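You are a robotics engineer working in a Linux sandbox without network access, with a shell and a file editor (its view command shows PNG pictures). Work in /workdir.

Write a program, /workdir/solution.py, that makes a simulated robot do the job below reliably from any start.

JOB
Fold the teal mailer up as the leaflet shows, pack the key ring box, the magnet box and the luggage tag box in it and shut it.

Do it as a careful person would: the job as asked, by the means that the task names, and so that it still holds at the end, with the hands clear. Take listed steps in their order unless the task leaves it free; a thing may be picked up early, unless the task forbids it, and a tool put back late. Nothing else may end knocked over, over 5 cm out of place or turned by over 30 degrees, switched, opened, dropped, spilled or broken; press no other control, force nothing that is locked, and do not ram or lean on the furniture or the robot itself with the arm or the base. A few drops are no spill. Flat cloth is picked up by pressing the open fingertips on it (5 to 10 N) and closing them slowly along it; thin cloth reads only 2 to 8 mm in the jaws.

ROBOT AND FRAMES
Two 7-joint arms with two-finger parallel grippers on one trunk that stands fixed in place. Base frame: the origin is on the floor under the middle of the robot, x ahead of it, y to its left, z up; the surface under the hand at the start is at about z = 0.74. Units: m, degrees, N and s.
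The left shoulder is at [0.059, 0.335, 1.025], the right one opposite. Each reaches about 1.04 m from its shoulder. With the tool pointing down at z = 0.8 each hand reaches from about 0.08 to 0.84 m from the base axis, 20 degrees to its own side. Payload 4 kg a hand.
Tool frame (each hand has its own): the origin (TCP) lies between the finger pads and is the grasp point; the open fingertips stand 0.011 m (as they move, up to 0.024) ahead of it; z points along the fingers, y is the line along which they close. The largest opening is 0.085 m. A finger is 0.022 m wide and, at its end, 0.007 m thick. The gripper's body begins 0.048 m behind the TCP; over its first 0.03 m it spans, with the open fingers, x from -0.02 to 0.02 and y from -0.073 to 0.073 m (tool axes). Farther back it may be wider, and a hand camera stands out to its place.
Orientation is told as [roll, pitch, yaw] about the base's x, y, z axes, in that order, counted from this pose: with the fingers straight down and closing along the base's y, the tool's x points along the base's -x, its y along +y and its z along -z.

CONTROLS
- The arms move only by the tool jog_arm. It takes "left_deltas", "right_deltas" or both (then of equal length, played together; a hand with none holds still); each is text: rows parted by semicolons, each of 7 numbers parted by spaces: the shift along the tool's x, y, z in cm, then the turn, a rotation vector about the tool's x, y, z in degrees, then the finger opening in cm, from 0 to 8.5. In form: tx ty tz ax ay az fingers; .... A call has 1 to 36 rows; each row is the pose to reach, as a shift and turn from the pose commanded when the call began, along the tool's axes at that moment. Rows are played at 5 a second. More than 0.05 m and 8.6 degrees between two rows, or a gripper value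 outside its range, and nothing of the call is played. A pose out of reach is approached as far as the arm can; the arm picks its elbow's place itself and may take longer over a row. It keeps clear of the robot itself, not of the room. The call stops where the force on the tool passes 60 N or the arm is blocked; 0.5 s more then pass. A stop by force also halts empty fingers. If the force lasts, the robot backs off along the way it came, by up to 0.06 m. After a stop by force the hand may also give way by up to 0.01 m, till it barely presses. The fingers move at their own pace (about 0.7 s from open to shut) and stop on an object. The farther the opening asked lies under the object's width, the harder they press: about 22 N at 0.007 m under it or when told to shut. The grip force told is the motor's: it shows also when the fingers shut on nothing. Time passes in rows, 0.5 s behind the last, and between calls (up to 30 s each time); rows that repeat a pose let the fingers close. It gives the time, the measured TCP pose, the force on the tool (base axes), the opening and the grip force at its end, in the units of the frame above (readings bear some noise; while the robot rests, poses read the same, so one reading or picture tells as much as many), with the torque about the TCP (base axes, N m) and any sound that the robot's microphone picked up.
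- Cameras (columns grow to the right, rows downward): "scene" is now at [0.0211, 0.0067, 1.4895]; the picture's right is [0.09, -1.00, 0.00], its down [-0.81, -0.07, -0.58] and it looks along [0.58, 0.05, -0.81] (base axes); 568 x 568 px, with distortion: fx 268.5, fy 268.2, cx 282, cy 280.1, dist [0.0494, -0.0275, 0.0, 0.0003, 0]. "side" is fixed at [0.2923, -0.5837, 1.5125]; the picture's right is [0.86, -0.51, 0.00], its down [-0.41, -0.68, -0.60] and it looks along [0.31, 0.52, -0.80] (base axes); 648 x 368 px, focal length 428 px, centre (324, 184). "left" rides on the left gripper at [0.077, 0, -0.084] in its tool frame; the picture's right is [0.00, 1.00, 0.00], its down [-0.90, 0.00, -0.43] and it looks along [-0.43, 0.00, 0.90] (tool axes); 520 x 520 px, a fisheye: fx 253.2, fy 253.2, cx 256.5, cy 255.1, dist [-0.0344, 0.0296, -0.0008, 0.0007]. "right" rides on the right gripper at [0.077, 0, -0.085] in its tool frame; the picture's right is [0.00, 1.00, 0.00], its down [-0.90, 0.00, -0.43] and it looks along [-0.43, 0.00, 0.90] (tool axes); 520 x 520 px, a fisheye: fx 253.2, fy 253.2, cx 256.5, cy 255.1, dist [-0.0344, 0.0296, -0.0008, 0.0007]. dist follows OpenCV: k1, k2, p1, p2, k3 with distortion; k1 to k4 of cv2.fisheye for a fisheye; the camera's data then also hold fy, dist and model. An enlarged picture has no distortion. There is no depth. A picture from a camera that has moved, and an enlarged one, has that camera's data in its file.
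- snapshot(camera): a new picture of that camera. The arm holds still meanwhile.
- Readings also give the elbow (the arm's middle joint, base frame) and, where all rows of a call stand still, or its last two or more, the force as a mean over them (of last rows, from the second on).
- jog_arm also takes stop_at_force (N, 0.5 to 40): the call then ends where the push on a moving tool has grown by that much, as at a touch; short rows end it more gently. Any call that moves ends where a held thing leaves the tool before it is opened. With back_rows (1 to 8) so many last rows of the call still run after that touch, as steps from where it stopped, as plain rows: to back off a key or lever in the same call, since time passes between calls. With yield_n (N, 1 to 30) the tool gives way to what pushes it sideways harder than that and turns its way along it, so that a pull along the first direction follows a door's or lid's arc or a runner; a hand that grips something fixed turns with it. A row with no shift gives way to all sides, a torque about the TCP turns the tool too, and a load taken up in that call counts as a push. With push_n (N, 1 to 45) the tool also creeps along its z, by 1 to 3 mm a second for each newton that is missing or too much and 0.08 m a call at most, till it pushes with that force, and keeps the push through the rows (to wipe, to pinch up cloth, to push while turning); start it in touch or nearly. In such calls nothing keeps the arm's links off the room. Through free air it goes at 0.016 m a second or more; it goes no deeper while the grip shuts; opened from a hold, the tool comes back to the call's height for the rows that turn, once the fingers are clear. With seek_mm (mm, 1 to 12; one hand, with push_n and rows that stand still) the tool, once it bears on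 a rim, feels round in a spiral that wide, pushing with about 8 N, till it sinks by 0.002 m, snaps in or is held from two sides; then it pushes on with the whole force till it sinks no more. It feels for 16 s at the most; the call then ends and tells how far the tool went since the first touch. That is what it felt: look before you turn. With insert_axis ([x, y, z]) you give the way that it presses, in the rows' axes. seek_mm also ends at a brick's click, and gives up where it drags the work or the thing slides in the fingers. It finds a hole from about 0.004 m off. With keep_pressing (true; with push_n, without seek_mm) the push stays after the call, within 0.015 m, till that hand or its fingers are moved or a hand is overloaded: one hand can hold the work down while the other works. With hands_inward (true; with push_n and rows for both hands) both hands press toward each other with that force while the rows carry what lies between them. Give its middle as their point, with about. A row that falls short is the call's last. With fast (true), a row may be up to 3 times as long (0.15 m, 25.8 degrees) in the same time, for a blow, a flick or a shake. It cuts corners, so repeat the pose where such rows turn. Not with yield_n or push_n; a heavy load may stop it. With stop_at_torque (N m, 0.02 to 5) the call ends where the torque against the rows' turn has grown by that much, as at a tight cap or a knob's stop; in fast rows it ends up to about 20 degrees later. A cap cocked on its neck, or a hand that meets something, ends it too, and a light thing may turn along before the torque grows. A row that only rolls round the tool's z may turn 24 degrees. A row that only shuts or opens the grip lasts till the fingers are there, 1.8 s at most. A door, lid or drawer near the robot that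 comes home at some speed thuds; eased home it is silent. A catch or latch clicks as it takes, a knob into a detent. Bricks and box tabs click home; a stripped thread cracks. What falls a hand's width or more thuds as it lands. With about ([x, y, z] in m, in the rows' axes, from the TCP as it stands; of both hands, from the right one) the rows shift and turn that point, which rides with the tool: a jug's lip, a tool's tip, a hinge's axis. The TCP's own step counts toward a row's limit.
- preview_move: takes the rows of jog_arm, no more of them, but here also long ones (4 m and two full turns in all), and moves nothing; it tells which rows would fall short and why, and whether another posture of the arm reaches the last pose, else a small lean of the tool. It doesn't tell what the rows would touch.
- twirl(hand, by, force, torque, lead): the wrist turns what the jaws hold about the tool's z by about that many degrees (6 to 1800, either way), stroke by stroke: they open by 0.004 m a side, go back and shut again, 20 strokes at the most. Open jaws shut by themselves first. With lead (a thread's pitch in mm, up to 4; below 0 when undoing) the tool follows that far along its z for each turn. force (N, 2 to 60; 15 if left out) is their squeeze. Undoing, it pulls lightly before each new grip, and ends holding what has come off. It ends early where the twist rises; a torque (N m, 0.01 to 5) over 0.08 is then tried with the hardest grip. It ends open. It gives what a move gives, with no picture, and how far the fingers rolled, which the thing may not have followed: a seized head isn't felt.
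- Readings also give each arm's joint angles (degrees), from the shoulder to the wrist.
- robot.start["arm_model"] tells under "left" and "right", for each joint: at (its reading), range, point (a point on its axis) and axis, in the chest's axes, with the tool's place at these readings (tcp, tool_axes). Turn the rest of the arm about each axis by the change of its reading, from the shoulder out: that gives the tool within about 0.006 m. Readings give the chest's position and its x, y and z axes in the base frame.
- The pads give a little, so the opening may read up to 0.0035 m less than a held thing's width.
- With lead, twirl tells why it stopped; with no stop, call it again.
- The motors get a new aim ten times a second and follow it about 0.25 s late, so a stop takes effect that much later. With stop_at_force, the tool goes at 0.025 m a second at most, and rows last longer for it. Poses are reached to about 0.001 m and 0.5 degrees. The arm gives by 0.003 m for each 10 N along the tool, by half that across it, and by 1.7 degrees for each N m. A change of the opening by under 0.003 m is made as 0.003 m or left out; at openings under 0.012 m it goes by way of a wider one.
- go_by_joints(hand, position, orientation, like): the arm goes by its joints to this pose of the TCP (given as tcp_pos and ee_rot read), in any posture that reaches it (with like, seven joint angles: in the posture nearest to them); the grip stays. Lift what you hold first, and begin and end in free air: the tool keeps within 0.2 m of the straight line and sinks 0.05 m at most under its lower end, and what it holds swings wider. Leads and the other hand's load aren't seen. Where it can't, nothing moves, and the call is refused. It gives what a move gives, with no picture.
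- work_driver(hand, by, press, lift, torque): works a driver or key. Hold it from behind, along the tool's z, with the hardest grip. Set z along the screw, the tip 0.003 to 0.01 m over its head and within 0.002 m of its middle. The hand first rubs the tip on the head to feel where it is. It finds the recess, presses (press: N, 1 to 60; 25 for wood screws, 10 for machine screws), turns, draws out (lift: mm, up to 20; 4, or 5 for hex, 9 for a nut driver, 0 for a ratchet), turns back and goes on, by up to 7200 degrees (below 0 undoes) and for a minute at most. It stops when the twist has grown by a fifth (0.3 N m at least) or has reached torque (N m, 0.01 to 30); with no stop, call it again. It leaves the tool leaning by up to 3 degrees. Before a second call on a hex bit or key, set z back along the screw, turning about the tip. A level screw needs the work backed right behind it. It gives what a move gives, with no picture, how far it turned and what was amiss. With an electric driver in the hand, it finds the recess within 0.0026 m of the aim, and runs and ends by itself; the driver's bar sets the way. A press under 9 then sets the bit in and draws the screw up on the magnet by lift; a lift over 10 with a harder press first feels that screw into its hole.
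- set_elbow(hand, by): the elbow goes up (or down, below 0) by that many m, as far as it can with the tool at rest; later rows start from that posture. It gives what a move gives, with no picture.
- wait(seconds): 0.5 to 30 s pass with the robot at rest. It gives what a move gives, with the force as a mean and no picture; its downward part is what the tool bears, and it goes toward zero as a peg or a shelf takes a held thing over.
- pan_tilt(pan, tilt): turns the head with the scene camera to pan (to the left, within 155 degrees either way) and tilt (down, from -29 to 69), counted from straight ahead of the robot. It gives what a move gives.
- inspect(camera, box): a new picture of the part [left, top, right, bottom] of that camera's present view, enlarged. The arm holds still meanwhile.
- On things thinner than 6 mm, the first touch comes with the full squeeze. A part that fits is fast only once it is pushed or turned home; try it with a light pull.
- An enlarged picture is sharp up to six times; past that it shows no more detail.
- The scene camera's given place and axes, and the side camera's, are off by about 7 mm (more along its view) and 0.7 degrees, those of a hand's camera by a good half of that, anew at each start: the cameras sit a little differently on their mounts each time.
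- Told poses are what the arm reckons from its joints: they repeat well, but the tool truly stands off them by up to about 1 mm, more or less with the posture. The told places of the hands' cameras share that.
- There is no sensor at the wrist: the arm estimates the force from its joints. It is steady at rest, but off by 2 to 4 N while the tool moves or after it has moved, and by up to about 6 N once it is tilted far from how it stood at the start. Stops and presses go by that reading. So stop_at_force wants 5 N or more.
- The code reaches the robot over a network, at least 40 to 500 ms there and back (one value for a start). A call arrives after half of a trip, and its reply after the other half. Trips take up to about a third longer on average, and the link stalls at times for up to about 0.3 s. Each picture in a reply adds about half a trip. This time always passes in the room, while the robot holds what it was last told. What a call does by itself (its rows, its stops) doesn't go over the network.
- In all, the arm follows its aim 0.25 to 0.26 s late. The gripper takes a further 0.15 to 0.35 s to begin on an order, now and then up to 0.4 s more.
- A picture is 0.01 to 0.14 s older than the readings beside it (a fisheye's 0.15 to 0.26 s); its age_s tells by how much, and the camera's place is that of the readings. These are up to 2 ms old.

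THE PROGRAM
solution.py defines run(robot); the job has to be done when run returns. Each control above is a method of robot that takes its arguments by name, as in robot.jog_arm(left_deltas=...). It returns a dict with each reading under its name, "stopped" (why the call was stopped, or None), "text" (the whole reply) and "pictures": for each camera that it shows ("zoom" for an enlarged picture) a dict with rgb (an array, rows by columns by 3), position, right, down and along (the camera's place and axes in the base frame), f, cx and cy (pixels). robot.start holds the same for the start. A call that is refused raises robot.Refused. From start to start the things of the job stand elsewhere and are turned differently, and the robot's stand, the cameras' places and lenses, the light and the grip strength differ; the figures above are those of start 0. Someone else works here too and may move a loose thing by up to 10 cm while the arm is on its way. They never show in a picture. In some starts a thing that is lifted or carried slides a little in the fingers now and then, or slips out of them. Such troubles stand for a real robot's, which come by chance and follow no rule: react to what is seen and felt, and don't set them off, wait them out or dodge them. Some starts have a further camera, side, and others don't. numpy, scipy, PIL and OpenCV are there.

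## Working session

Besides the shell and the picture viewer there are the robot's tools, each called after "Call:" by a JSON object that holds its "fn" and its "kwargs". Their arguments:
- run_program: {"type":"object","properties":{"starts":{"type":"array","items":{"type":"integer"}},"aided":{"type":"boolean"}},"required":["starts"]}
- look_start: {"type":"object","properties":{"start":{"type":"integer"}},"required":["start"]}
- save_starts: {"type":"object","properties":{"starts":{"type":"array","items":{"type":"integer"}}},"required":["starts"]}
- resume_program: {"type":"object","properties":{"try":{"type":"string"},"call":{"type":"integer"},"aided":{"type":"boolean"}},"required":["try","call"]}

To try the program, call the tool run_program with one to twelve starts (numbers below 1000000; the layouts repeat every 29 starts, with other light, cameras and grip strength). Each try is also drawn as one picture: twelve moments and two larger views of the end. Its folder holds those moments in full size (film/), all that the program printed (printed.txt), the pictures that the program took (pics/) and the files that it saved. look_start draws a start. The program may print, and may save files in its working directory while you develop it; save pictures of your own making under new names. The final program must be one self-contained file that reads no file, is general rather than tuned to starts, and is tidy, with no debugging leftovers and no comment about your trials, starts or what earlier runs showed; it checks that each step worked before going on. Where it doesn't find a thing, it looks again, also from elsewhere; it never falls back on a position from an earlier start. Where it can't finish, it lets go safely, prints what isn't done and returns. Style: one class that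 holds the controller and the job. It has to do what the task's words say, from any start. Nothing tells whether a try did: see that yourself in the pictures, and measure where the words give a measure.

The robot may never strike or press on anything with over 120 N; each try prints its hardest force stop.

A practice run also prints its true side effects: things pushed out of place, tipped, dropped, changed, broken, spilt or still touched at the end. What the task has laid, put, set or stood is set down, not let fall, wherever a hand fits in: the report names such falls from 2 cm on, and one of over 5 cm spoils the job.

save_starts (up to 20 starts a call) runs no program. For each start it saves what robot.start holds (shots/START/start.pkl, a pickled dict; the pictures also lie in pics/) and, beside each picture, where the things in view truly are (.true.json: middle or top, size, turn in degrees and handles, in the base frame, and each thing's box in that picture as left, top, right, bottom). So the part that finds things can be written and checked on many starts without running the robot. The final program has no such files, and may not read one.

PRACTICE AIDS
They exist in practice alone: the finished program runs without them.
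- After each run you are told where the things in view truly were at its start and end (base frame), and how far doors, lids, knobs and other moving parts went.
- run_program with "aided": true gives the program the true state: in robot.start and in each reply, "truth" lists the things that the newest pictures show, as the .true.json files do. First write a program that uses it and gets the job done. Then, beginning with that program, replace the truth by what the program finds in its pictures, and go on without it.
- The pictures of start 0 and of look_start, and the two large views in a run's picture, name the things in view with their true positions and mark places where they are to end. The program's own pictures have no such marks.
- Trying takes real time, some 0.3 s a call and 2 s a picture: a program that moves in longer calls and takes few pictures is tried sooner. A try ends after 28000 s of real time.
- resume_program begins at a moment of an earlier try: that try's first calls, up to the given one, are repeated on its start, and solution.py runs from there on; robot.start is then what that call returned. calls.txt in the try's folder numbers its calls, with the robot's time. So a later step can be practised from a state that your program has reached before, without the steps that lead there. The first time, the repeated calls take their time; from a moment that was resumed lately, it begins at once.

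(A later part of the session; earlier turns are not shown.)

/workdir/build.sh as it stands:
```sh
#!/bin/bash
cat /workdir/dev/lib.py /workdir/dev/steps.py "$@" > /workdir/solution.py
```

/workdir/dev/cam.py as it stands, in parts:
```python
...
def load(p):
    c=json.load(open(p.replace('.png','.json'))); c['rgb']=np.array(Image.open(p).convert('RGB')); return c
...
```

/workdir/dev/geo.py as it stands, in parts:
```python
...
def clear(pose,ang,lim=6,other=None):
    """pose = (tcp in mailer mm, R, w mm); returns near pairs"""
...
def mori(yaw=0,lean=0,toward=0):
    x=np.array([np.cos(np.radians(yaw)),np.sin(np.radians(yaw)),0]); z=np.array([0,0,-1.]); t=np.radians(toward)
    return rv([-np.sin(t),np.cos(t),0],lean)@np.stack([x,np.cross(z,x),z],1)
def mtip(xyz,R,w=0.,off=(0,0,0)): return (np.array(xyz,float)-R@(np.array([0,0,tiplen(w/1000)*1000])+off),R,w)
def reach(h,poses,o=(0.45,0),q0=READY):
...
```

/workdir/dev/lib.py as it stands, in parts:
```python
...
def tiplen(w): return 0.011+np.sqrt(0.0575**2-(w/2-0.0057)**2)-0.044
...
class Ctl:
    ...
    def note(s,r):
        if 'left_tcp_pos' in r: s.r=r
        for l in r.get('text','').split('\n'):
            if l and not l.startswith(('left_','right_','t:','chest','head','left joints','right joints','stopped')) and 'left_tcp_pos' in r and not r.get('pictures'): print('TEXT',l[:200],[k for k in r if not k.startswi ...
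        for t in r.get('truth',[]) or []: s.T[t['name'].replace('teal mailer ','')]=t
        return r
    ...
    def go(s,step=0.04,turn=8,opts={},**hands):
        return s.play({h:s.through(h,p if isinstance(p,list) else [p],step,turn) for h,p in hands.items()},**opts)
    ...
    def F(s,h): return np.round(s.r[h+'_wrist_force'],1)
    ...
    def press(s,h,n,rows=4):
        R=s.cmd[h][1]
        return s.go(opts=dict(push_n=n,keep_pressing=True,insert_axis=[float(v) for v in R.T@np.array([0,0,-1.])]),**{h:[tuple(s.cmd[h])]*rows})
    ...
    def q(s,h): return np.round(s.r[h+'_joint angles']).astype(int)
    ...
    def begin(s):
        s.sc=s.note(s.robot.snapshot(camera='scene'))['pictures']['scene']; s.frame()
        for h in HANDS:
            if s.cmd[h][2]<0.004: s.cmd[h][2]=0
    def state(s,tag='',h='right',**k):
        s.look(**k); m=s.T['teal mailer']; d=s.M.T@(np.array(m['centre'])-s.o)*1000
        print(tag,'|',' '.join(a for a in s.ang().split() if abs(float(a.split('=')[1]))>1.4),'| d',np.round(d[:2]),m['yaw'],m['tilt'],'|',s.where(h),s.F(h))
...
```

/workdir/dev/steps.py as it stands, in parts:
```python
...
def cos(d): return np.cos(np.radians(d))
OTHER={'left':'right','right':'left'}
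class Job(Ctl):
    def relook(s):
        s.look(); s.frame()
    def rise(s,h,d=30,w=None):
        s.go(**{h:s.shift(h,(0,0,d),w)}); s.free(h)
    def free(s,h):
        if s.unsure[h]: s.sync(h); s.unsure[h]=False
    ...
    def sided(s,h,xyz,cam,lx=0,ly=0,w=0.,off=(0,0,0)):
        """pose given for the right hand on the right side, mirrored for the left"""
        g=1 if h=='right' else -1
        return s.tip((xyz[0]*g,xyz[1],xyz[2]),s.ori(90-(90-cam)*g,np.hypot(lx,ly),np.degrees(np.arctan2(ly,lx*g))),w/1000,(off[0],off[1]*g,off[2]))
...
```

Call:
{"fn": "resume_program", "kwargs": {"try": "029_start8", "call": 214, "aided": true}}

```text
start 8: the program ran to its end; ended at 432 s after 21 calls; force stops 0; side effects: none; picture: runs/032_start8/film.png
truly, at the start (base frame, m): teal mailer middle [0.459, 0.048, 0.741], turned -89.0 degrees; key ring box middle [0.623, 0.255, 0.748], turned -148.0 degrees; teal mailer inside top [0.463, 0.048, 0.743], turned -89.0 degrees; magnet box middle [0.521, -0.246, 0.748], turned -138.0 degrees; luggage tag box middle [0.626, 0.408, 0.748], turned 128.0 degrees; teal mailer right back ear middle [0.543, -0.068, 0.741], turned to 0.0 degrees (shut 90.0, open 0.0); teal mailer right wall top middle [0.462, -0.117, 0.741], turned to -0.0 degrees (shut 90.0, open 0.0); teal mailer right outer wall middle [0.461, -0.082, 0.741], turned to -0.0 degrees (shut 90.0, open 0.0); teal mailer right inner wall middle [0.463, -0.151, 0.741], turned to -0.0 degrees (shut 90.0, open 0.0); teal mailer right lid wing middle [0.625, -0.059, 0.741], turned to 0.0 degrees (shut 90.0, open 0.0); teal mailer back wall middle [0.542, 0.049, 0.741], turned to -0.0 degrees (shut 90.0, open 0.0); teal mailer right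 front ear middle [0.38, -0.071, 0.741], turned to -0.0 degrees (shut 90.0, open 0.0); teal mailer lid middle [0.623, 0.051, 0.741], turned to -0.0 degrees (shut 90.0, open 0.0); teal mailer front wall middle [0.376, 0.046, 0.741], turned to 0.0 degrees (shut 90.0, open 0.0); teal mailer left inner wall middle [0.455, 0.247, 0.741], turned to -0.0 degrees (shut 90.0, open 0.0); teal mailer tuck flap middle [0.701, 0.052, 0.741], turned to -0.0 degrees (shut 90.0, open 0.0)
truly, at the end (base frame, m): teal mailer middle [0.478, 0.0, 0.741], turned -91.0 degrees; key ring box middle [0.623, 0.255, 0.748], turned -148.0 degrees; teal mailer inside top [0.482, 0.0, 0.743], turned -91.0 degrees; magnet box middle [0.449, -0.52, 0.748], turned 180.0 degrees; luggage tag box middle [0.626, 0.408, 0.748], turned 128.0 degrees; teal mailer left lid wing middle [0.545, 0.109, 0.854], turned to -0.5 degrees (shut 90.0, open 0.0); teal mailer left wall top middle [0.48, 0.096, 0.805], turned to 77.3 degrees (shut 90.0, open 0.0); teal mailer right lid wing middle [0.54, -0.111, 0.854], turned to -1.0 degrees (shut 90.0, open 0.0); teal mailer right wall top middle [0.476, -0.095, 0.806], turned to 69.6 degrees (shut 90.0, open 0.0); teal mailer left front ear middle [0.448, 0.096, 0.774], turned to 89.4 degrees (shut 90.0, open 0.0); teal mailer left outer wall middle [0.48, 0.099, 0.773], turned to 89.6 degrees (shut 90.0, open 0.0); teal mailer left inner wall middle [0.48, 0.092, 0.775], turned to 101.8 degrees (shut 90.0, open 0.0); teal mailer left back ear middle [0.513, 0.095, 0.774], turned to 89.4 degrees (shut 90.0, open 0.0); teal mailer right front ear middle [0.444, -0.094, 0.774], turned to 89.5 degrees (shut 90.0, open 0.0); teal mailer right outer wall middle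 [0.476, -0.098, 0.773], turned to 89.8 degrees (shut 90.0, open 0.0); teal mailer right inner wall middle [0.476, -0.091, 0.776], turned to 108.9 degrees (shut 90.0, open 0.0)
truly, parts that move: teal mailer right back ear turns from 90 (shut) to 0 (open) degrees: 0 at the start, 0 to 97.9 on the way, 89.5 at the end; teal mailer right wall top turns from 90 (shut) to 0 (open) degrees: -0 at the start, -0 to 88.9 on the way, 69.6 at the end; teal mailer right outer wall turns from 90 (shut) to 0 (open) degrees: -0 at the start, -0 to 91.1 on the way, 89.8 at the end; teal mailer right inner wall turns from 90 (shut) to 0 (open) degrees: -0 at the start, -0 to 109.6 on the way, 108.9 at the end; teal mailer right lid wing turns from 90 (shut) to 0 (open) degrees: 0 at the start, -1 to 0 on the way, -1 at the end; teal mailer back wall turns from 90 (shut) to 0 (open) degrees: -0 at the start, -0 to 83.4 on the way, 83.4 at the end; teal mailer right front ear turns from 90 (shut) to 0 (open) degrees: -0 at the start, -0 to 100.1 on the way, 89.5 at the end; teal mailer lid turns from 90 (shut) to 0 (open) degrees: -0 at the start, -0 to 0.4 on the way, 0.4 at the end
start | bw=83.4 fw=83.5 lwt=77.3 rbe=89.9 rfe=90.0 riw=99.3 row=89.6 rwt=73.2 | d [0. 0.] -91.0 0 | [92.4 -4.1 23.1] [ 0.3 -0.2  0.3]
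near | bw=83.4 fw=83.5 lwt=77.3 rbe=89.5 rfe=89.5 riw=109.5 row=89.9 rwt=69.4 | d [ 0. -1.] -91.0 0 | [94.4 -6.4 24.4] [-0.9  0.6 -0.9]
0.0099 0.0
slid | bw=83.4 fw=83.5 lwt=77.3 rbe=89.5 rfe=89.5 riw=109.5 row=89.9 rwt=69.4 | d [ 0. -1.] -91.0 0 | [94.4 -6.6  7.8] [-0.3 -1.2  0.3]
0.0105 0.9
open | bw=83.4 fw=83.5 lwt=77.3 rbe=89.5 rfe=89.5 riw=109.5 row=89.8 rwt=69.4 | d [ 0. -1.] -91.0 0 | [94.5 -6.5  7.9] [-1.1 -1.2 -2.7]
out | bw=83.4 fw=83.5 lwt=77.3 rbe=89.5 rfe=89.5 riw=109.5 row=89.8 rwt=69.4 | d [ 0. -1.] -91.0 0 | [94.6 -7.  80.6] [-0.5  0.4 -3. ]
touch | bw=83.4 fw=83.5 lwt=77.3 rbe=89.5 rfe=89.5 riw=109.2 row=89.8 rwt=69.6 | d [ 0. -1.] -91.0 0 | [94.  -7.2 68.3] [-0.2  0.4 -0.7]
press 12 | bw=83.4 fw=83.5 lwt=77.3 rbe=89.5 rfe=89.5 riw=108.6 row=89.8 rwt=70.1 | d [ 0. -1.] -91.0 0 | [93.8 -7.  67.9] [-2.  -0.5 11.2]
press 25 | bw=83.4 fw=83.5 lwt=77.3 rbe=90.9 rfe=90.9 riw=108.9 row=90.5 rwt=69.7 | d [ 0. -1.] -91.0 0 | [93.3 -6.8 67.8] [-5.8 -3.7 25.2]
off | bw=83.4 fw=83.5 lbe=89.4 lfe=89.4 liw=101.8 low=89.6 lwt=77.3 rbe=89.5 rfe=89.5 riw=108.9 row=89.8 rwt=69.6 | d [ 0. -1.] -91.0 0 | [229.9 -41.5 130.3] [-0.8  0.4 -0.2]
```

```bash
cd /workdir && ls runs/031_start8/pics | grep right; cat > dev/e14.py <<'E'
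def run(robot):
    c=Job(robot); c.begin(); c.dec=1; h='right'
    P=lambda z,w,x=94.8:c.sided(h,(x,-6,z),270,0,-4,w)
    def see():
        c.go(right=c.sided('right',(100,-15,90),180,0,-10,60)); r=c.note(robot.snapshot(camera='right')); p=r['pictures']['right']
        d=c.P(91,0,3)-p['position']; x,y,z=d@p['right'],d@p['down'],d@p['along']; th=np.arctan2(np.hypot(x,y),z)/np.hypot(x,y)
        u,v=p['cx']+p['f']*x*th,p['cy']+p['f']*y*th
        robot.inspect(camera='right',box=[int(u-45),int(v-45),int(u+45),int(v+45)])
    see()
    c.go(**{h:[P(100,0)]*3+[P(73,0)]}); c.go(step=0.002,opts=dict(stop_at_force=6),**{h:P(55,0)}); c.state('touch',h)
    for n in (12,25):
        c.press(h,n,rows=8); c.state('press %d'%n,h)
    c.rise(h,50); see(); c.state('off',h,size=110)
E
./build.sh dev/e14.py; tail -3 runs/031_start8/calls.txt
```

```text
285_right.json
285_right.png
238 445.8 s jog_arm
239 448.8 s jog_arm
240 448.9 s snapshot
```

Call:
{"fn": "resume_program", "kwargs": {"try": "031_start8", "call": 238, "aided": true}}

```text
start 8: the program ran to its end; ended at 464 s after 16 calls; force stops 0; side effects: none; picture: runs/033_start8/film.png
truly, at the start (base frame, m): teal mailer middle [0.459, 0.048, 0.741], turned -89.0 degrees; key ring box middle [0.623, 0.255, 0.748], turned -148.0 degrees; teal mailer inside top [0.463, 0.048, 0.743], turned -89.0 degrees; magnet box middle [0.521, -0.246, 0.748], turned -138.0 degrees; luggage tag box middle [0.626, 0.408, 0.748], turned 128.0 degrees; teal mailer right back ear middle [0.543, -0.068, 0.741], turned to 0.0 degrees (shut 90.0, open 0.0); teal mailer right wall top middle [0.462, -0.117, 0.741], turned to -0.0 degrees (shut 90.0, open 0.0); teal mailer right outer wall middle [0.461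, -0.082, 0.741], turned to -0.0 degrees (shut 90.0, open 0.0); teal mailer right inner wall middle [0.463, -0.151, 0.741], turned to -0.0 degrees (shut 90.0, open 0.0); teal mailer right lid wing middle [0.625, -0.059, 0.741], turned to 0.0 degrees (shut 90.0, open 0.0); teal mailer back wall middle [0.542, 0.049, 0.741], turned to -0.0 degrees (shut 90.0, open 0.0); teal mailer right front ear middle [0.38, -0.071, 0.741], turned to -0.0 degrees (shut 90.0, open 0.0); teal mailer lid middle [0.623, 0.051, 0.741], turned to -0.0 degrees (shut 90.0, open 0.0); teal mailer front wall middle [0.376, 0.046, 0.741], turned to 0.0 degrees (shut 90.0, open 0.0); teal mailer left inner wall middle [0.455, 0.247, 0.741], turned to -0.0 degrees (shut 90.0, open 0.0); teal mailer tuck flap middle [0.701, 0.052, 0.741], turned to -0.0 degrees (shut 90.0, open 0.0)
truly, at the end (base frame, m): teal mailer middle [0.48, 0.004, 0.741], turned -91.0 degrees; key ring box middle [0.623, 0.255, 0.748], turned -148.0 degrees; teal mailer inside top [0.484, 0.004, 0.743], turned -91.0 degrees; magnet box middle [0.449, -0.52, 0.748], turned 180.0 degrees; luggage tag box middle [0.626, 0.408, 0.748], turned 128.0 degrees; teal mailer right wall top middle [0.478, -0.091, 0.804], turned to 94.1 degrees (shut 90.0, open 0.0); teal mailer right lid wing middle [0.533, -0.107, 0.854], turned to -1.0 degrees (shut 90.0, open 0.0); teal mailer right outer wall middle [0.478, -0.094, 0.773], turned to 89.6 degrees (shut 90.0, open 0.0); teal mailer right front ear middle [0.448, -0.09, 0.772], turned to 89.5 degrees (shut 90.0, open 0.0); teal mailer right inner wall middle [0.478, -0.087, 0.773], turned to 85.2 degrees (shut 90.0, open 0.0); teal mailer right back ear middle [0.508, -0.091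, 0.772], turned to 89.4 degrees (shut 90.0, open 0.0); teal mailer lid middle [0.535, 0.004, 0.854], turned to 0.4 degrees (shut 90.0, open 0.0); teal mailer front wall middle [0.427, 0.005, 0.773], turned to 88.2 degrees (shut 90.0, open 0.0); teal mailer left lid wing middle [0.536, 0.114, 0.854], turned to -0.5 degrees (shut 90.0, open 0.0); teal mailer back wall middle [0.532, 0.004, 0.773], turned to 88.1 degrees (shut 90.0, open 0.0); teal mailer left wall top middle [0.481, 0.1, 0.805], turned to 77.4 degrees (shut 90.0, open 0.0)
truly, parts that move: teal mailer right back ear turns from 90 (shut) to 0 (open) degrees: 0 at the start, 0 to 90.1 on the way, 89.4 at the end; teal mailer right wall top turns from 90 (shut) to 0 (open) degrees: -0 at the start, -0 to 94.1 on the way, 94.1 at the end; teal mailer right outer wall turns from 90 (shut) to 0 (open) degrees: -0 at the start, -0 to 90.4 on the way, 89.6 at the end; teal mailer right inner wall turns from 90 (shut) to 0 (open) degrees: -0 at the start, -0 to 110 on the way, 85.2 at the end; teal mailer right lid wing turns from 90 (shut) to 0 (open) degrees: 0 at the start, -1 to 0 on the way, -1 at the end; teal mailer back wall turns from 90 (shut) to 0 (open) degrees: -0 at the start, -0 to 88.1 on the way, 88.1 at the end; teal mailer right front ear turns from 90 (shut) to 0 (open) degrees: -0 at the start, -0 to 90.1 on the way, 89.5 at the end; teal mailer lid turns from 90 (shut) to 0 (open) degrees: -0 at the start, -0 to 0.4 on the way, 0.4 at the end
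TEXT heard: click ['stopped', 'text', 't', 'chest position', 'chest axes', 'head pan, tilt', 'heard', 'stopped in row 7 (right hand)', 'truth', 'pictures']
touch | bw=87.5 fw=87.6 lwt=77.4 rbe=89.4 rfe=89.4 riw=96.7 row=89.6 rwt=82.6 | d [0. 0.] -91.0 0 | [94.7 -6.  67.1] [-0.5  1.  -0.6]
press 12 | bw=88.1 fw=88.1 lwt=77.4 rbe=90.0 rfe=90.0 riw=91.7 row=90.4 rwt=87.6 | d [0. 0.] -91.0 0 | [94.  -5.7 66.1] [-1.9 -1.4 12.8]
press 25 | bw=88.1 fw=88.2 lwt=77.4 rbe=90.1 rfe=90.1 riw=85.2 row=90.4 rwt=94.1 | d [0. 0.] -91.0 0 | [93.8 -5.5 65.4] [-4.3 -2.2 24.6]
off | bw=88.1 fw=88.2 lwt=77.4 rbe=89.4 rfe=89.5 riw=85.2 row=89.6 rwt=94.1 | d [1. 0.] -91.0 0 | [100.4 -14.5  89.8] [ 0.3 -0.1 -1.7]
```

```bash
cd /workdir && cat > dev/e14.py <<'E'
def run(robot):
    c=Job(robot); c.begin(); c.dec=1; h='right'
    P=lambda z,w,x=94.8:c.sided(h,(x,-6,z),270,0,-4,w)
    c.state('start',h)
    c.go(**{h:[P(24,7)]*5}); c.state('near',h); print(c.r[h+'_opening'],c.r[h+'_finger_force'])
    for n in (20,35):
        c.press(h,n,rows=6); c.state('pressed',h); print(c.r[h+'_opening'],c.r[h+'_finger_force'])
    p=c.cmd[h]
    c.go(**{h:[(p[0]+[0,0,0.02],p[1],0.02)]}); c.state('open',h)
    c.go(**{h:[P(80,24)]}); c.free(h); c.state('out',h)
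    c.go(**{h:[P(80,0)]*3+[P(73,0)]}); c.go(step=0.002,opts=dict(stop_at_force=6),**{h:P(55,0)}); c.state('touch',h)
    c.press(h,15,rows=5); c.state('press',h)
    c.rise(h,50); c.go(**{h:c.sided(h,(230,-40,130),230,10,0,30)}); c.state('off',h,size=110)
E
./build.sh dev/e14.py
```

```text
(no output)
```

Call:
{"fn": "resume_program", "kwargs": {"try": "029_start8", "call": 214, "aided": true}}

```text
start 8: the program ran to its end; ended at 430 s after 20 calls; force stops 0; side effects: none; picture: runs/034_start8/film.png
truly, at the start (base frame, m): teal mailer middle [0.459, 0.048, 0.741], turned -89.0 degrees; key ring box middle [0.623, 0.255, 0.748], turned -148.0 degrees; teal mailer inside top [0.463, 0.048, 0.743], turned -89.0 degrees; magnet box middle [0.521, -0.246, 0.748], turned -138.0 degrees; luggage tag box middle [0.626, 0.408, 0.748], turned 128.0 degrees; teal mailer right back ear middle [0.543, -0.068, 0.741], turned to 0.0 degrees (shut 90.0, open 0.0); teal mailer right wall top middle [0.462, -0.117, 0.741], turned to -0.0 degrees (shut 90.0, open 0.0); teal mailer right outer wall middle [0.461, -0.082, 0.741], turned to -0.0 degrees (shut 90.0, open 0.0); teal mailer right inner wall middle [0.463, -0.151, 0.741], turned to -0.0 degrees (shut 90.0, open 0.0); teal mailer right lid wing middle [0.625, -0.059, 0.741], turned to 0.0 degrees (shut 90.0, open 0.0); teal mailer back wall middle [0.542, 0.049, 0.741], turned to -0.0 degrees (shut 90.0, open 0.0); teal mailer right front ear middle [0.38, -0.071, 0.741], turned to -0.0 degrees (shut 90.0, open 0.0); teal mailer lid middle [0.623, 0.051, 0.741], turned to -0.0 degrees (shut 90.0, open 0.0); teal mailer front wall middle [0.376, 0.046, 0.741], turned to 0.0 degrees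 (shut 90.0, open 0.0); teal mailer left inner wall middle [0.455, 0.247, 0.741], turned to -0.0 degrees (shut 90.0, open 0.0); teal mailer tuck flap middle [0.701, 0.052, 0.741], turned to -0.0 degrees (shut 90.0, open 0.0)
truly, at the end (base frame, m): teal mailer middle [0.477, -0.002, 0.741], turned -91.0 degrees; key ring box middle [0.623, 0.255, 0.748], turned -148.0 degrees; teal mailer inside top [0.481, -0.002, 0.743], turned -91.0 degrees; magnet box middle [0.449, -0.52, 0.748], turned 180.0 degrees; luggage tag box middle [0.626, 0.408, 0.748], turned 128.0 degrees; teal mailer left lid wing middle [0.534, 0.107, 0.854], turned to -0.5 degrees (shut 90.0, open 0.0); teal mailer left wall top middle [0.479, 0.093, 0.805], turned to 77.4 degrees (shut 90.0, open 0.0); teal mailer right lid wing middle [0.53, -0.113, 0.854], turned to -1.0 degrees (shut 90.0, open 0.0); teal mailer right wall top middle [0.475, -0.097, 0.804], turned to 94.0 degrees (shut 90.0, open 0.0); teal mailer left outer wall middle [0.479, 0.096, 0.773], turned to 89.7 degrees (shut 90.0, open 0.0); teal mailer left front ear middle [0.449, 0.093, 0.772], turned to 89.5 degrees (shut 90.0, open 0.0); teal mailer left inner wall middle [0.479, 0.089, 0.775], turned to 101.8 degrees (shut 90.0, open 0.0); teal mailer left back ear middle [0.509, 0.092, 0.772], turned to 89.5 degrees (shut 90.0, open 0.0); teal mailer right front ear middle [0.446, -0.097, 0.772], turned to 89.6 degrees (shut 90.0, open 0.0); teal mailer right outer wall middle [0.475, -0.101, 0.773], turned to 89.6 degrees (shut 90.0, open 0.0); teal mailer right inner wall middle [0.476, -0.094, 0.773], turned to 85.3 degrees (shut 90.0, open 0.0)
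truly, parts that move: teal mailer right back ear turns from 90 (shut) to 0 (open) degrees: 0 at the start, 0 to 90 on the way, 89.4 at the end; teal mailer right wall top turns from 90 (shut) to 0 (open) degrees: -0 at the start, -0 to 94 on the way, 94 at the end; teal mailer right outer wall turns from 90 (shut) to 0 (open) degrees: -0 at the start, -0 to 90.4 on the way, 89.6 at the end; teal mailer right inner wall turns from 90 (shut) to 0 (open) degrees: -0 at the start, -0 to 110.2 on the way, 85.3 at the end; teal mailer right lid wing turns from 90 (shut) to 0 (open) degrees: 0 at the start, -1 to 0 on the way, -1 at the end; teal mailer back wall turns from 90 (shut) to 0 (open) degrees: -0 at the start, -0 to 88.2 on the way, 88.2 at the end; teal mailer right front ear turns from 90 (shut) to 0 (open) degrees: -0 at the start, -0 to 90.1 on the way, 89.6 at the end; teal mailer lid turns from 90 (shut) to 0 (open) degrees: -0 at the start, -0 to 0.4 on the way, 0.4 at the end
start | bw=83.4 fw=83.5 lwt=77.3 rbe=89.9 rfe=90.0 riw=99.4 row=89.6 rwt=73.2 | d [0. 0.] -91.0 0 | [92.4 -4.1 23.1] [ 0.3 -0.2  0.3]
near | bw=83.4 fw=83.5 lwt=77.3 rbe=89.8 rfe=89.8 riw=110.2 row=90.3 rwt=69.8 | d [ 0. -1.] -91.0 0 | [95.4 -5.9 23. ] [ 0.5 -1.3  2.5]
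0.0092 23.3
pressed | bw=83.4 fw=83.5 lwt=77.3 rbe=89.9 rfe=89.9 riw=110.0 row=90.3 rwt=70.1 | d [ 0. -1.] -91.0 0 | [95.2 -5.8 23. ] [-3.6 -3.8 19.7]
0.0092 23.6
TEXT heard: click ['stopped', 'text', 't', 'chest position', 'chest axes', 'head pan, tilt', 'heard', 'truth', 'pictures']
pressed | bw=86.3 fw=86.4 lwt=77.4 rbe=90.0 rfe=90.0 riw=95.5 row=90.4 rwt=84.9 | d [ 0. -1.] -91.0 0 | [95.2 -5.7 20.5] [-8.  -7.  32.8]
0.0095 24.2
open | bw=87.8 fw=87.8 lwt=77.4 rbe=89.5 rfe=89.5 riw=94.7 row=89.6 rwt=84.6 | d [ 1. -1.] -91.0 0 | [95.  -6.1 24.2] [-1.6 -0.4 -1. ]
out | bw=87.8 fw=87.8 lwt=77.4 rbe=89.5 rfe=89.5 riw=94.7 row=89.6 rwt=84.6 | d [ 1. -1.] -91.0 0 | [94.4 -6.7 63.2] [ 1.2  1.6 -0.6]
touch | bw=88.1 fw=88.2 lwt=77.4 rbe=89.5 rfe=89.6 riw=94.6 row=89.6 rwt=84.7 | d [ 1. -1.] -91.0 0 | [94.2 -5.5 66.8] [-0.5  1.3 -1. ]
press | bw=88.2 fw=88.2 lwt=77.4 rbe=90.0 rfe=90.1 riw=85.3 row=90.4 rwt=94.0 | d [ 1. -1.] -91.0 0 | [93.  -5.1 65.6] [-3.1 -0.7 15. ]
off | bw=88.2 fw=88.2 lbe=89.5 lfe=89.5 liw=101.8 low=89.7 lwt=77.4 rbe=89.4 rfe=89.6 riw=85.3 row=89.6 rwt=94.0 | d [ 2. -2.] -91.0 0 | [230.6 -39.7 130.9] [ 0.2  1.  -1.3]
```

```bash
cd /workdir && cat runs/027_start8/printed.txt | cut -c1-200; cat runs/026_start8/printed.txt | cut -c1-200; tail -3 runs/034_start8/calls.txt; python3 - <<'E'
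import json
t=json.load(open('shots/8/pics/000_scene.true.json'))
t=t if isinstance(t,list) else t.get('things',t)
for x in t:
    if 'now' not in x: print(x)
E
```

```text
at ear | bw=85 fw=91 lbe=-25 lfe=-25 l=1 rbe=-25 rfe=-25 tf=1 | d [0. 0.] -91.0 0 | [106.6 106.3  16.1] [ 0.1 -0.4 -0.5]
90 | bw=92 fw=91 lbe=-25 lfe=-25 l=1 rbe=90 rfe=-25 rlw=-1 tf=1 | d [0. 0.] -91.0 0 | [104.8  19.4  13.7] [ 0.  -0.4  0.3]
over | bw=81 fw=91 lbe=-25 lfe=-25 l=1 rbe=162 rfe=-25 rlw=-1 tf=1 | d [0. 0.] -91.0 0 | [66.7 32.8 13.7] [-1.7  0.  -1.1]
[ 16  42 -10 124  19 -16 137]
held | bw=81 fw=91 lbe=-25 lfe=-25 l=1 rbe=161 rfe=-25 rlw=-1 tf=1 | d [0. 0.] -91.0 0 | [66.9 32.8 13.5] [-1.3 -0.6 -1. ]
rel | bw=81 fw=91 lbe=-25 lfe=-25 l=1 rbe=96 rfe=-25 rlw=-1 tf=1 | d [0. 0.] -91.0 0 | [168.9  -0.9  40.1] [ 0.2 -1.8 -0.8]
at ear | bw=81 fw=91 lbe=-25 lfe=-25 l=1 rbe=96 rfe=-25 rlw=-1 tf=1 | d [-0.  1.] -91.0 0 | [ 107.6 -108.    13.4] [-0.2  0.  -0.4]
90 | bw=81 fw=92 lbe=-25 lfe=-25 l=1 rbe=96 rfe=92 rlw=-1 tf=1 | d [-0.  1.] -91.0 0 | [106.4 -21.4  11.2] [ 0.1 -1.4 -0.3]
over | bw=81 fw=86 lbe=-25 lfe=-25 l=1 rbe=96 rfe=172 rlw=-1 tf=1 | d [-0.  1.] -91.0 0 | [ 66.1 -34.7   9.7] [ 1.3 -1.6  0. ]
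[ -8  52 -45 110  33  27 118]
held | bw=81 fw=86 lbe=-25 lfe=-25 l=1 rbe=96 rfe=170 rlw=-1 tf=1 | d [1. 1.] -91.0 0 | [ 66.2 -33.7   9.7] [ 0.5 -0.4 -1.1]
rel | bw=81 fw=85 lbe=-25 lfe=-25 l=1 rbe=96 rfe=100 rlw=-1 tf=1 | d [1. 1.] -91.0 0 | [169.1  -1.5  39.4] [-0.4  0.3  0.1]
done | bw=81 fw=85 lbe=-25 lfe=-25 l=1 rbe=96 rfe=100 rlw=-1 tf=1 | d [0. 0.] -91.0 0 | [169.   -1.4  38.9] [-0.3  0.1 -1.4]
grip 0.0541 20.3
slid |  | d [0. 0.] -87.0 0 | [403.9  29.4 104.6] [0.7 0.3 0.4]
dy 3.7
back creased | bw=66 fw=7 lbe=-2 low=3 | d [ 3. 35.] -86.0 66 | [ -0.7 -13.6 142.5] [-1.9  0.9 -1.9]
dy 4.4
front creased | bw=25 fw=83 | d [2. 4.] -87.0 0 | [ -0.6 -66.   50.8] [-4.7 -0.7 -4.7]
held | bw=25 fw=40 | d [0. 0.] -89.0 0 | [   1.9 -137.8   51.6] [ 0.1 -0.2 -1.2]
up | bw=26 fw=40 | d [0. 0.] -89.0 0 | [-29.9 260.2  79.5] [ 1.1 -0.4 -0.4]
[  5  70 -61  46  55  86 137]
up | bw=116 fw=40 l=8 tf=2 | d [0. 0.] -89.0 0 | [-30.4 -45.5 169.4] [ 0.3  0.7 -0.1]
over | bw=144 fw=40 lbe=-12 l=1 rbe=-12 tf=1 | d [0. 0.] -89.0 0 | [-30.8  19.5  32.2] [10.4 -1.2 21.6]
held | bw=151 fw=40 lbe=-38 l=1 rbe=-38 tf=1 | d [0. 0.] -89.0 0 | [-30.5  15.1  26.4] [ 5.2 -0.6 11.8]
held | bw=154 fw=40 lbe=-51 l=1 rbe=-51 tf=1 | d [0. 0.] -89.0 0 | [-30.7  14.   23.9] [4.2 0.2 7.2]
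rel | bw=92 fw=40 lbe=-25 l=2 rbe=-51 tf=1 | d [0. 0.] -89.0 0 | [-29.1 140.5 232.5] [-1.4 -1.1 -2.2]
up | bw=92 fw=105 lbe=-25 liw=1 l=2 rbe=-51 tf=1 | d [0. 0.] -89.0 0 | [-34.3 -49.6  51.6] [-4.4  0.   0.6]
over | bw=92 fw=145 lbe=-25 lfe=-14 l=2 rbe=-51 rfe=-14 tf=1 | d [0. 2.] -88.0 0 | [-34.1 -17.8  31.5] [-14.7  -5.2  23.8]
held | bw=92 fw=152 lbe=-25 lfe=-42 l=2 rbe=-51 rfe=-42 tf=1 | d [0. 2.] -88.0 0 | [-34.2 -14.   25.6] [-7.  -3.2  9.8]
held | bw=92 fw=154 lbe=-25 lfe=-49 l=2 rbe=-51 rfe=-49 tf=1 | d [0. 2.] -88.0 0 | [-34.3 -13.2  24.4] [-5.3 -2.6  7. ]
rel | bw=92 fw=91 lbe=-25 lfe=-25 l=2 rbe=-51 rfe=-25 tf=1 | d [0. 2.] -88.0 0 | [ -34.6 -129.    90.5] [-1.1 -1.1 -2.1]
moved | bw=85 fw=91 lbe=-25 lfe=-25 l=1 rbe=-51 rfe=-25 tf=1 | d [-7.  8.] -91.0 0 | [  95.4 -186.8   90.2] [ 0.4  0.3 -0.3]
232 427.6 s jog_arm
233 429.4 s jog_arm
234 429.4 s inspect
{'name': 'teal mailer', 'centre': [0.459, 0.048, 0.741], 'size': [0.196, 0.103, 0.003], 'yaw': -89.0, 'tilt': 0, 'foot_top_z': [0.74, 0.743], 'box': [232, 287, 295, 315]}
{'name': 'key ring box', 'centre': [0.623, 0.255, 0.748], 'size': [0.05, 0.08, 0.016], 'yaw': -148.0, 'tilt': 0, 'foot_top_z': [0.74, 0.756], 'box': [194, 250, 221, 270]}
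{'name': 'teal mailer inside', 'top': [0.463, 0.048, 0.743], 'size': [0.152, 0.076], 'yaw': -89.0}
{'name': 'magnet box', 'centre': [0.521, -0.246, 0.748], 'size': [0.055, 0.08, 0.016], 'yaw': -138.0, 'tilt': 0, 'foot_top_z': [0.74, 0.756], 'box': [338, 273, 367, 298]}
{'name': 'luggage tag box', 'centre': [0.626, 0.408, 0.748], 'size': [0.052, 0.084, 0.016], 'yaw': 128.0, 'tilt': 0, 'foot_top_z': [0.74, 0.756], 'box': [153, 247, 178, 270]}
```

```bash
cd /workdir/dev && cat > wing.py <<'E'
from geo import *
sin=lambda d:np.sin(np.radians(d)); cos=lambda d:np.cos(np.radians(d))
def so(cam,lx,ly): return mori(cam,np.hypot(lx,ly),np.degrees(np.arctan2(ly,lx)))
base=dict(fw=88,bw=90,rbe=90,rfe=90,lbe=90,lfe=90,row=90,low=90,rwt=90,lwt=90,riw=90,liw=90)
def wingpose(e):
    k=np.array([(0,270,22,0),(60,270,20,-8),(110,270,14,-12),(170,270,8,-16)],float)
    cam,lx,ly=[np.interp(e,k[:,0],k[:,i]) for i in (1,2,3)]; R=so(cam,lx,ly)
    c=np.array([(a,b,0) for a in(-11,11) for b in(-6.3,6.3)]+[(a,b,z) for a in(-8,8) for b in(-13,13) for z in(-8,-26)])@R.T
    d=np.array([cos(e),-sin(e),0]); n=np.array([sin(e),cos(e),0])
    p=np.array([87,51.5,116])+34*d+(1.5-(c@n).min())*n
    return mtip(p,R)
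H=mtip((-40,51.5,158),so(0,-12,0),3)
print(clear(H,base))
for e in range(0,171,17):
    P=wingpose(e); print(e,np.round(P[0]),clear(P,dict(base,rlw=e),lim=8,other=H))
for x in (0,30):
  for w in (50,60):
    print(x,w,clear(mtip((x,3,10),so(270,0,-10),w),base,lim=8))
print(reach('right',[wingpose(e) for e in (0,60,110,160)],o=(0.48,0)))
print(reach('left',[H],o=(0.48,0)))
E
python3 wing.py
```

```text
{'pad:l': -0.0, 'sup:l': 6.0, 'pad:tf': -0.0, 'sup:tf': 6.0, 'lnk:tf': 1.2, 'fol:tf': 3.8}
0 [130.  64. 138.] {'pad:rlw': -0.0, 'sup:rlw': 3.0, 'fol:rlw': 7.8}
17 [132.  54. 139.] {'pad:rlw': 0.3, 'sup:rlw': 1.6}
34 [132.  42. 139.] {'pad:rlw': 0.5, 'sup:rlw': 0.2}
51 [128.  32. 139.] {'pad:rlw': 2.1, 'sup:rlw': 0.3}
68 [121.  22. 139.] {'pad:rlw': 3.5, 'sup:rlw': 0.4}
85 [110.  15. 139.] {'pad:rlw': 4.2, 'sup:rlw': 0.5}
102 [ 99.  11. 139.] {'pad:rlw': 3.8, 'sup:rlw': 0.0}
119 [ 88.  10. 139.] {'pad:rlw': 2.2, 'sup:rlw': 0.5}
136 [ 76.  13. 139.] {'pad:rlw': 0.6, 'sup:rlw': 0.8}
153 [ 67.  18. 139.] {'pad:rlw': 0.9, 'sup:rlw': 2.3}
170 [ 59.  26. 139.] {'pad:l': 6.6, 'pad:rlw': 0.3, 'sup:rlw': 4.0}
0 50 {'pad:floor': 5.1}
0 60 {'pad:floor': 5.1}
30 50 {'pad:floor': 5.1, 'fol:rfe': 6.3, 'cpl:rfe': 6.3, 'cpl:row': 7.7, 'fol:rwt': 4.7, 'cpl:rwt': 1.0, 'fol:riw': 2.6, 'cpl:riw': 1.0}
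30 60 {'pad:floor': 5.1, 'fol:rbe': 7.8, 'cpl:rbe': 6.7, 'fol:rfe': 1.3, 'cpl:rfe': 1.3, 'fol:row': 4.5, 'cpl:row': 3.5, 'fol:rwt': 0.1, 'cpl:rwt': -3.2, 'fol:riw': -2.0, 'cpl:riw': -3.2}
[(array([-27,  61, -76,  92,  47,  59, 128]), np.float64(0.0)), (array([-28,  53, -73, 107,  54,  45, 116]), np.float64(0.0)), (array([-18,  46, -67, 109,  59,  44, 103]), np.float64(0.1)), (array([ -7,  44, -61, 105,  62,  47,  97]), np.float64(0.1))]
[(array([ -3,  46, -54,  81,  30,  62,  39]), np.float64(0.0))]
```

```bash
cd /workdir && cat >> dev/steps.py <<'E'
    def presstop(s,h):
        P=lambda z:s.sided(h,(95,-6,z),270,0,-4,0)
        s.go(**{h:[P(110),P(73)]}); s.go(step=0.002,opts=dict(stop_at_force=6),**{h:P(55)})
        s.press(h,11,rows=4); s.rise(h,50); s.state('seated',h)
    def pick(s,h,name):
        t=s.T[name]; p=np.array(t['centre']); g=1 if h=='right' else -1
        cam=(t['yaw']+90-(180-30*g)+90)%180-90+(180-30*g); R=mori(cam,10,cam); wd=t['size'][0]
        def pose(z,w): return (np.array([p[0],p[1],0.74+z])-R@[0,0,tiplen(w)],R,w)
        s.go(**{h:[pose(0.14,wd+0.025),pose(0.009,wd+0.025)]})
        s.go(**{h:[pose(0.009,wd+0.01)]*2+[pose(0.009,wd-0.006)]*5}); w=s.r[h+'_opening']+0.001; print('grip',w,s.r[h+'_finger_force'])
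        s.go(**{h:pose(0.13,wd-0.006)})
        return w*1000
    def pack(s,h,name,side,gap=30):
        w=s.pick(h,name); s.relook(); g=1 if h=='right' else -1
        P=lambda x,z,w:s.sided(h,(x*side*g,3,z),270,0,-10,w)
        z=12.3 if side else 20.5
        s.go(**{h:[s.sided(h,(150,-30,130),270,0,-10,w-6),P(20,120,w-6),P(20,z+12,w-6)]})
        s.go(step=0.004,**{h:P(20,z,w-6)}); print(s.F(h))
        s.go(**{h:[P(20,z,w+7)]*4})
        if side:
            x=20-w/2-6.3-8
            s.go(**{h:[P(20,32,w+7),P(x,34,0),P(x,34,0),P(x,34,0),P(x,34,0),P(x,13,0)]})
            s.go(step=0.006,**{h:P(gap-6.3,13,0)})
            s.go(**{h:[P(gap-12,14,0),P(10,120,0)]})
        else: s.go(**{h:P(0,120,w+7)})
        s.go(**{h:s.sided(h,(200,-40,140),250,10,0,0)}); s.state('packed',h,size=110)
        print([(np.round(s.M.T@(np.array(t['centre'])-s.o)*1000),t['yaw']) for k,t in s.T.items() if k.endswith('box')])
    def wingpose(s,h,e):
        k=np.array([(0,270,22,0),(60,270,20,-8),(110,270,14,-12),(170,270,8,-16)],float)
        cam,lx,ly=[np.interp(e,k[:,0],k[:,i]) for i in (1,2,3)]
        c=np.array([(a,b,0) for a in(-11,11) for b in(-6.3,6.3)]+[(a,b,z) for a in(-8,8) for b in(-13,13) for z in(-8,-26)])@mori(cam,np.hypot(lx,ly),np.degrees(np.arctan2(ly,lx))).T
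        d=np.array([cos(e),-sin(e),0]); n=np.array([sin(e),cos(e),0])
        return s.sided(h,np.array([87,54,116])+34*d+(1.5-(c@n).min())*n,cam,lx,ly)
    def wing(s,h,to=156):
        o=OTHER[h]; s.relook()
        H=lambda z,w:s.sided(o,(40+(z-160)*0.21,55.5,z),180,12,0,w)
        rows=[s.wingpose(h,e) for e in range(-24,to+1,6)]
        up=lambda p,x,z:(p[0]+s.M@[x/1000*(1 if h=='right' else -1),0,z/1000],p[1],p[2])
        s.go(**{o:[s.sided(o,(190,0,250),200,12,0,50),H(250,50),H(160,50)],h:[up(rows[0],90,40)]})
        s.go(**{o:[H(160,0)]*6}); print(s.r[o+'_opening'],s.F(o))
        s.go(**{h:rows[0]}); s.go(step=0.008,**{h:rows}); s.note(s.robot.wait(seconds=6)); s.state('held',h,at=(0,30,90))
        s.go(step=0.012,**{h:rows[:14:-1]+[s.sided(h,(220,-40,150),270,20,0)]}); s.state('rel',h,at=(0,30,90))
        s.go(**{o:[H(160,40)]*3+[H(250,40),s.sided(o,(190,0,250),200,12,0,40)]}); s.state('free',h,at=(0,30,90))
E
cat > dev/e15.py <<'E'
def run(robot):
    c=Job(robot); c.begin()
    c.presstop('left'); c.go(left=c.sided('left',(200,-40,140),250,10,0,0))
    c.pack('left','key ring box',1); c.pack('left','luggage tag box',-1); c.pack('right','magnet box',0)
    c.wing('right'); c.wing('left')
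E
./build.sh dev/e15.py
```

```text
(no output)
```

Call:
{"fn": "resume_program", "kwargs": {"try": "034_start8", "call": 234, "aided": true}}

```text
start 8: the program crashed; ended at 441 s after 8 calls; force stops 0; side effects: none; picture: runs/035_start8/film.png
truly, at the start (base frame, m): teal mailer middle [0.459, 0.048, 0.741], turned -89.0 degrees; key ring box middle [0.623, 0.255, 0.748], turned -148.0 degrees; teal mailer inside top [0.463, 0.048, 0.743], turned -89.0 degrees; magnet box middle [0.521, -0.246, 0.748], turned -138.0 degrees; luggage tag box middle [0.626, 0.408, 0.748], turned 128.0 degrees; teal mailer right back ear middle [0.543, -0.068, 0.741], turned to 0.0 degrees (shut 90.0, open 0.0); teal mailer right wall top middle [0.462, -0.117, 0.741], turned to -0.0 degrees (shut 90.0, open 0.0); teal mailer right outer wall middle [0.461, -0.082, 0.741], turned to -0.0 degrees (shut 90.0, open 0.0); teal mailer right inner wall middle [0.463, -0.151, 0.741], turned to -0.0 degrees (shut 90.0, open 0.0); teal mailer right lid wing middle [0.625, -0.059, 0.741], turned to 0.0 degrees (shut 90.0, open 0.0); teal mailer back wall middle [0.542, 0.049, 0.741], turned to -0.0 degrees (shut 90.0, open 0.0); teal mailer right front ear middle [0.38, -0.071, 0.741], turned to -0.0 degrees (shut 90.0, open 0.0); teal mailer lid middle [0.623, 0.051, 0.741], turned to -0.0 degrees (shut 90.0, open 0.0); teal mailer front wall middle [0.376, 0.046, 0.741], turned to 0.0 degrees (shut 90.0, open 0.0); teal mailer left inner wall middle [0.455, 0.247, 0.741], turned to -0.0 degrees (shut 90.0, open 0.0); teal mailer tuck flap middle [0.701, 0.052, 0.741], turned to -0.0 degrees (shut 90.0, open 0.0)
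truly, at the end (base frame, m): teal mailer middle [0.477, -0.002, 0.741], turned -91.0 degrees; key ring box middle [0.623, 0.255, 0.748], turned -148.0 degrees; teal mailer inside top [0.481, -0.002, 0.743], turned -91.0 degrees; magnet box middle [0.449, -0.52, 0.748], turned 180.0 degrees; luggage tag box middle [0.626, 0.408, 0.748], turned 128.0 degrees; teal mailer right lid wing middle [0.528, -0.113, 0.854], turned to -1.0 degrees (shut 90.0, open 0.0); teal mailer right wall top middle [0.476, -0.097, 0.804], turned to 94.0 degrees (shut 90.0, open 0.0); teal mailer left lid wing middle [0.532, 0.107, 0.854], turned to -0.5 degrees (shut 90.0, open 0.0); teal mailer right front ear middle [0.446, -0.097, 0.772], turned to 89.6 degrees (shut 90.0, open 0.0); teal mailer right outer wall middle [0.475, -0.101, 0.773], turned to 89.6 degrees (shut 90.0, open 0.0); teal mailer right inner wall middle [0.476, -0.094, 0.773], turned to 85.3 degrees (shut 90.0, open 0.0); teal mailer right back ear middle [0.505, -0.098, 0.772], turned to 89.4 degrees (shut 90.0, open 0.0); teal mailer left wall top middle [0.479, 0.093, 0.805], turned to 85.3 degrees (shut 90.0, open 0.0); teal mailer left back ear middle [0.508, 0.092, 0.772], turned to 89.4 degrees (shut 90.0, open 0.0); teal mailer left outer wall middle [0.479, 0.096, 0.773], turned to 89.6 degrees (shut 90.0, open 0.0); teal mailer left inner wall middle [0.479, 0.089, 0.774], turned to 94.0 degrees (shut 90.0, open 0.0)
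truly, parts that move: teal mailer right back ear turns from 90 (shut) to 0 (open) degrees: 0 at the start, 0 to 90 on the way, 89.4 at the end; teal mailer right wall top turns from 90 (shut) to 0 (open) degrees: -0 at the start, -0 to 94 on the way, 94 at the end; teal mailer right outer wall turns from 90 (shut) to 0 (open) degrees: -0 at the start, -0 to 90.4 on the way, 89.6 at the end; teal mailer right inner wall turns from 90 (shut) to 0 (open) degrees: -0 at the start, -0 to 110.2 on the way, 85.3 at the end; teal mailer right lid wing turns from 90 (shut) to 0 (open) degrees: 0 at the start, -1 to 0 on the way, -1 at the end; teal mailer back wall turns from 90 (shut) to 0 (open) degrees: -0 at the start, -0 to 89.3 on the way, 89.3 at the end; teal mailer right front ear turns from 90 (shut) to 0 (open) degrees: -0 at the start, -0 to 90.1 on the way, 89.6 at the end; teal mailer lid turns from 90 (shut) to 0 (open) degrees: -0 at the start, -0 to 0.4 on the way, 0.4 at the end
TEXT heard: click ['stopped', 'text', 't', 'chest position', 'chest axes', 'head pan, tilt', 'heard', 'stopped in row 6 (left hand)', 'truth', 'pictures']
seated | bw=89 fw=89 lbe=89 lfe=89 liw=94 low=90 lwt=85 rfe=90 riw=85 row=90 rwt=94 | d [0. 0.] -91.0 0 | [-95.1  -5.9 109. ] [-0.5 -1.4 -1. ]
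TEXT left hand out of reach, approached as far as the arm can: row 10 (row 10: joint 7 at its end (1 is at the shoulder); short by 0.014 m and 6.0 degrees) ['stopped', 'text', 't', 'chest position', 'chest axes', 'head pan, tilt', 'truth', 'pictures']
SHORT left 132 6 [ -26   87 -116   82   90  107  175] [-0.6 -0.5  0.3] 1.387]
left joints allow a turn about the tool's z of: [0.0, -350.0]
chest position: [-0.0, -0.0002, 1.0249]
chest axes: [[1.0, 0.0, 0.0], [0.0, 1.0, 0.0], [0.0, 0.0, 1.0]]
head pan, tilt: [0.3, 55.0]
Traceback (most recent call last):
  File "solution.py", line 327, in run
    c.pack('left','key ring box',1); c.pack('left','luggage tag box',-1); c.pack('right','magnet box',0)
    ~~~~~~^^^^^^^^^^^^^^^^^^^^^^^^^
  File "solution.py", line 294, in pack
    w=s.pick(h,name); s.relook(); g=1 if h=='right' else -1
  File "solution.py", line 289, in pick
    s.go(**{h:[pose(0.14,wd+0.025),pose(0.009,wd+0.025)]})
    ~~~~^^^^^^^^^^^^^^^^^^^^^^^^^^^^^^^^^^^^^^^^^^^^^^^^^^
  File "solution.py", line 64, in go
    return s.play({h:s.through(h,p if isinstance(p,list) else [p],step,turn) for h,p in hands.items()},**opts)
           ~~~~~~^^^^^^^^^^^^^^^^^^^^^^^^^^^^^^^^^^^^^^^^^^^^^^^^^^^^^^^^^^^^^^^^^^^^^^^^^^^^^^^^^^^^^^^^^^^^^
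  File "solution.py", line 53, in play
    print('SHORT',h,round(e),round(a),s.q(h),s.F(h),r['text'][-200:]); raise RuntimeError('short')
                                                                       ^^^^^^^^^^^^^^^^^^^^^^^^^^^
RuntimeError: short
```

```bash
cd /workdir && sed -i 's/cam=(t\[.yaw.\]+90-(180-30\*g)+90)%180-90+(180-30\*g)/cam=(t["yaw"]+90-100*g+90)%180-90+100*g/' dev/steps.py && python3 - <<'E'
s=open('/workdir/dev/steps.py').read()
s=s.replace("""        s.go(**{h:pose(0.13,wd-0.006)})
""","""        q=pose(0.13,wd-0.006); s.go(**{h:[q,(q[0],mori(110*g),q[2])]})
""")
open('/workdir/dev/steps.py','w').write(s)
E
./build.sh dev/e15.py
```

```text
(no output)
```

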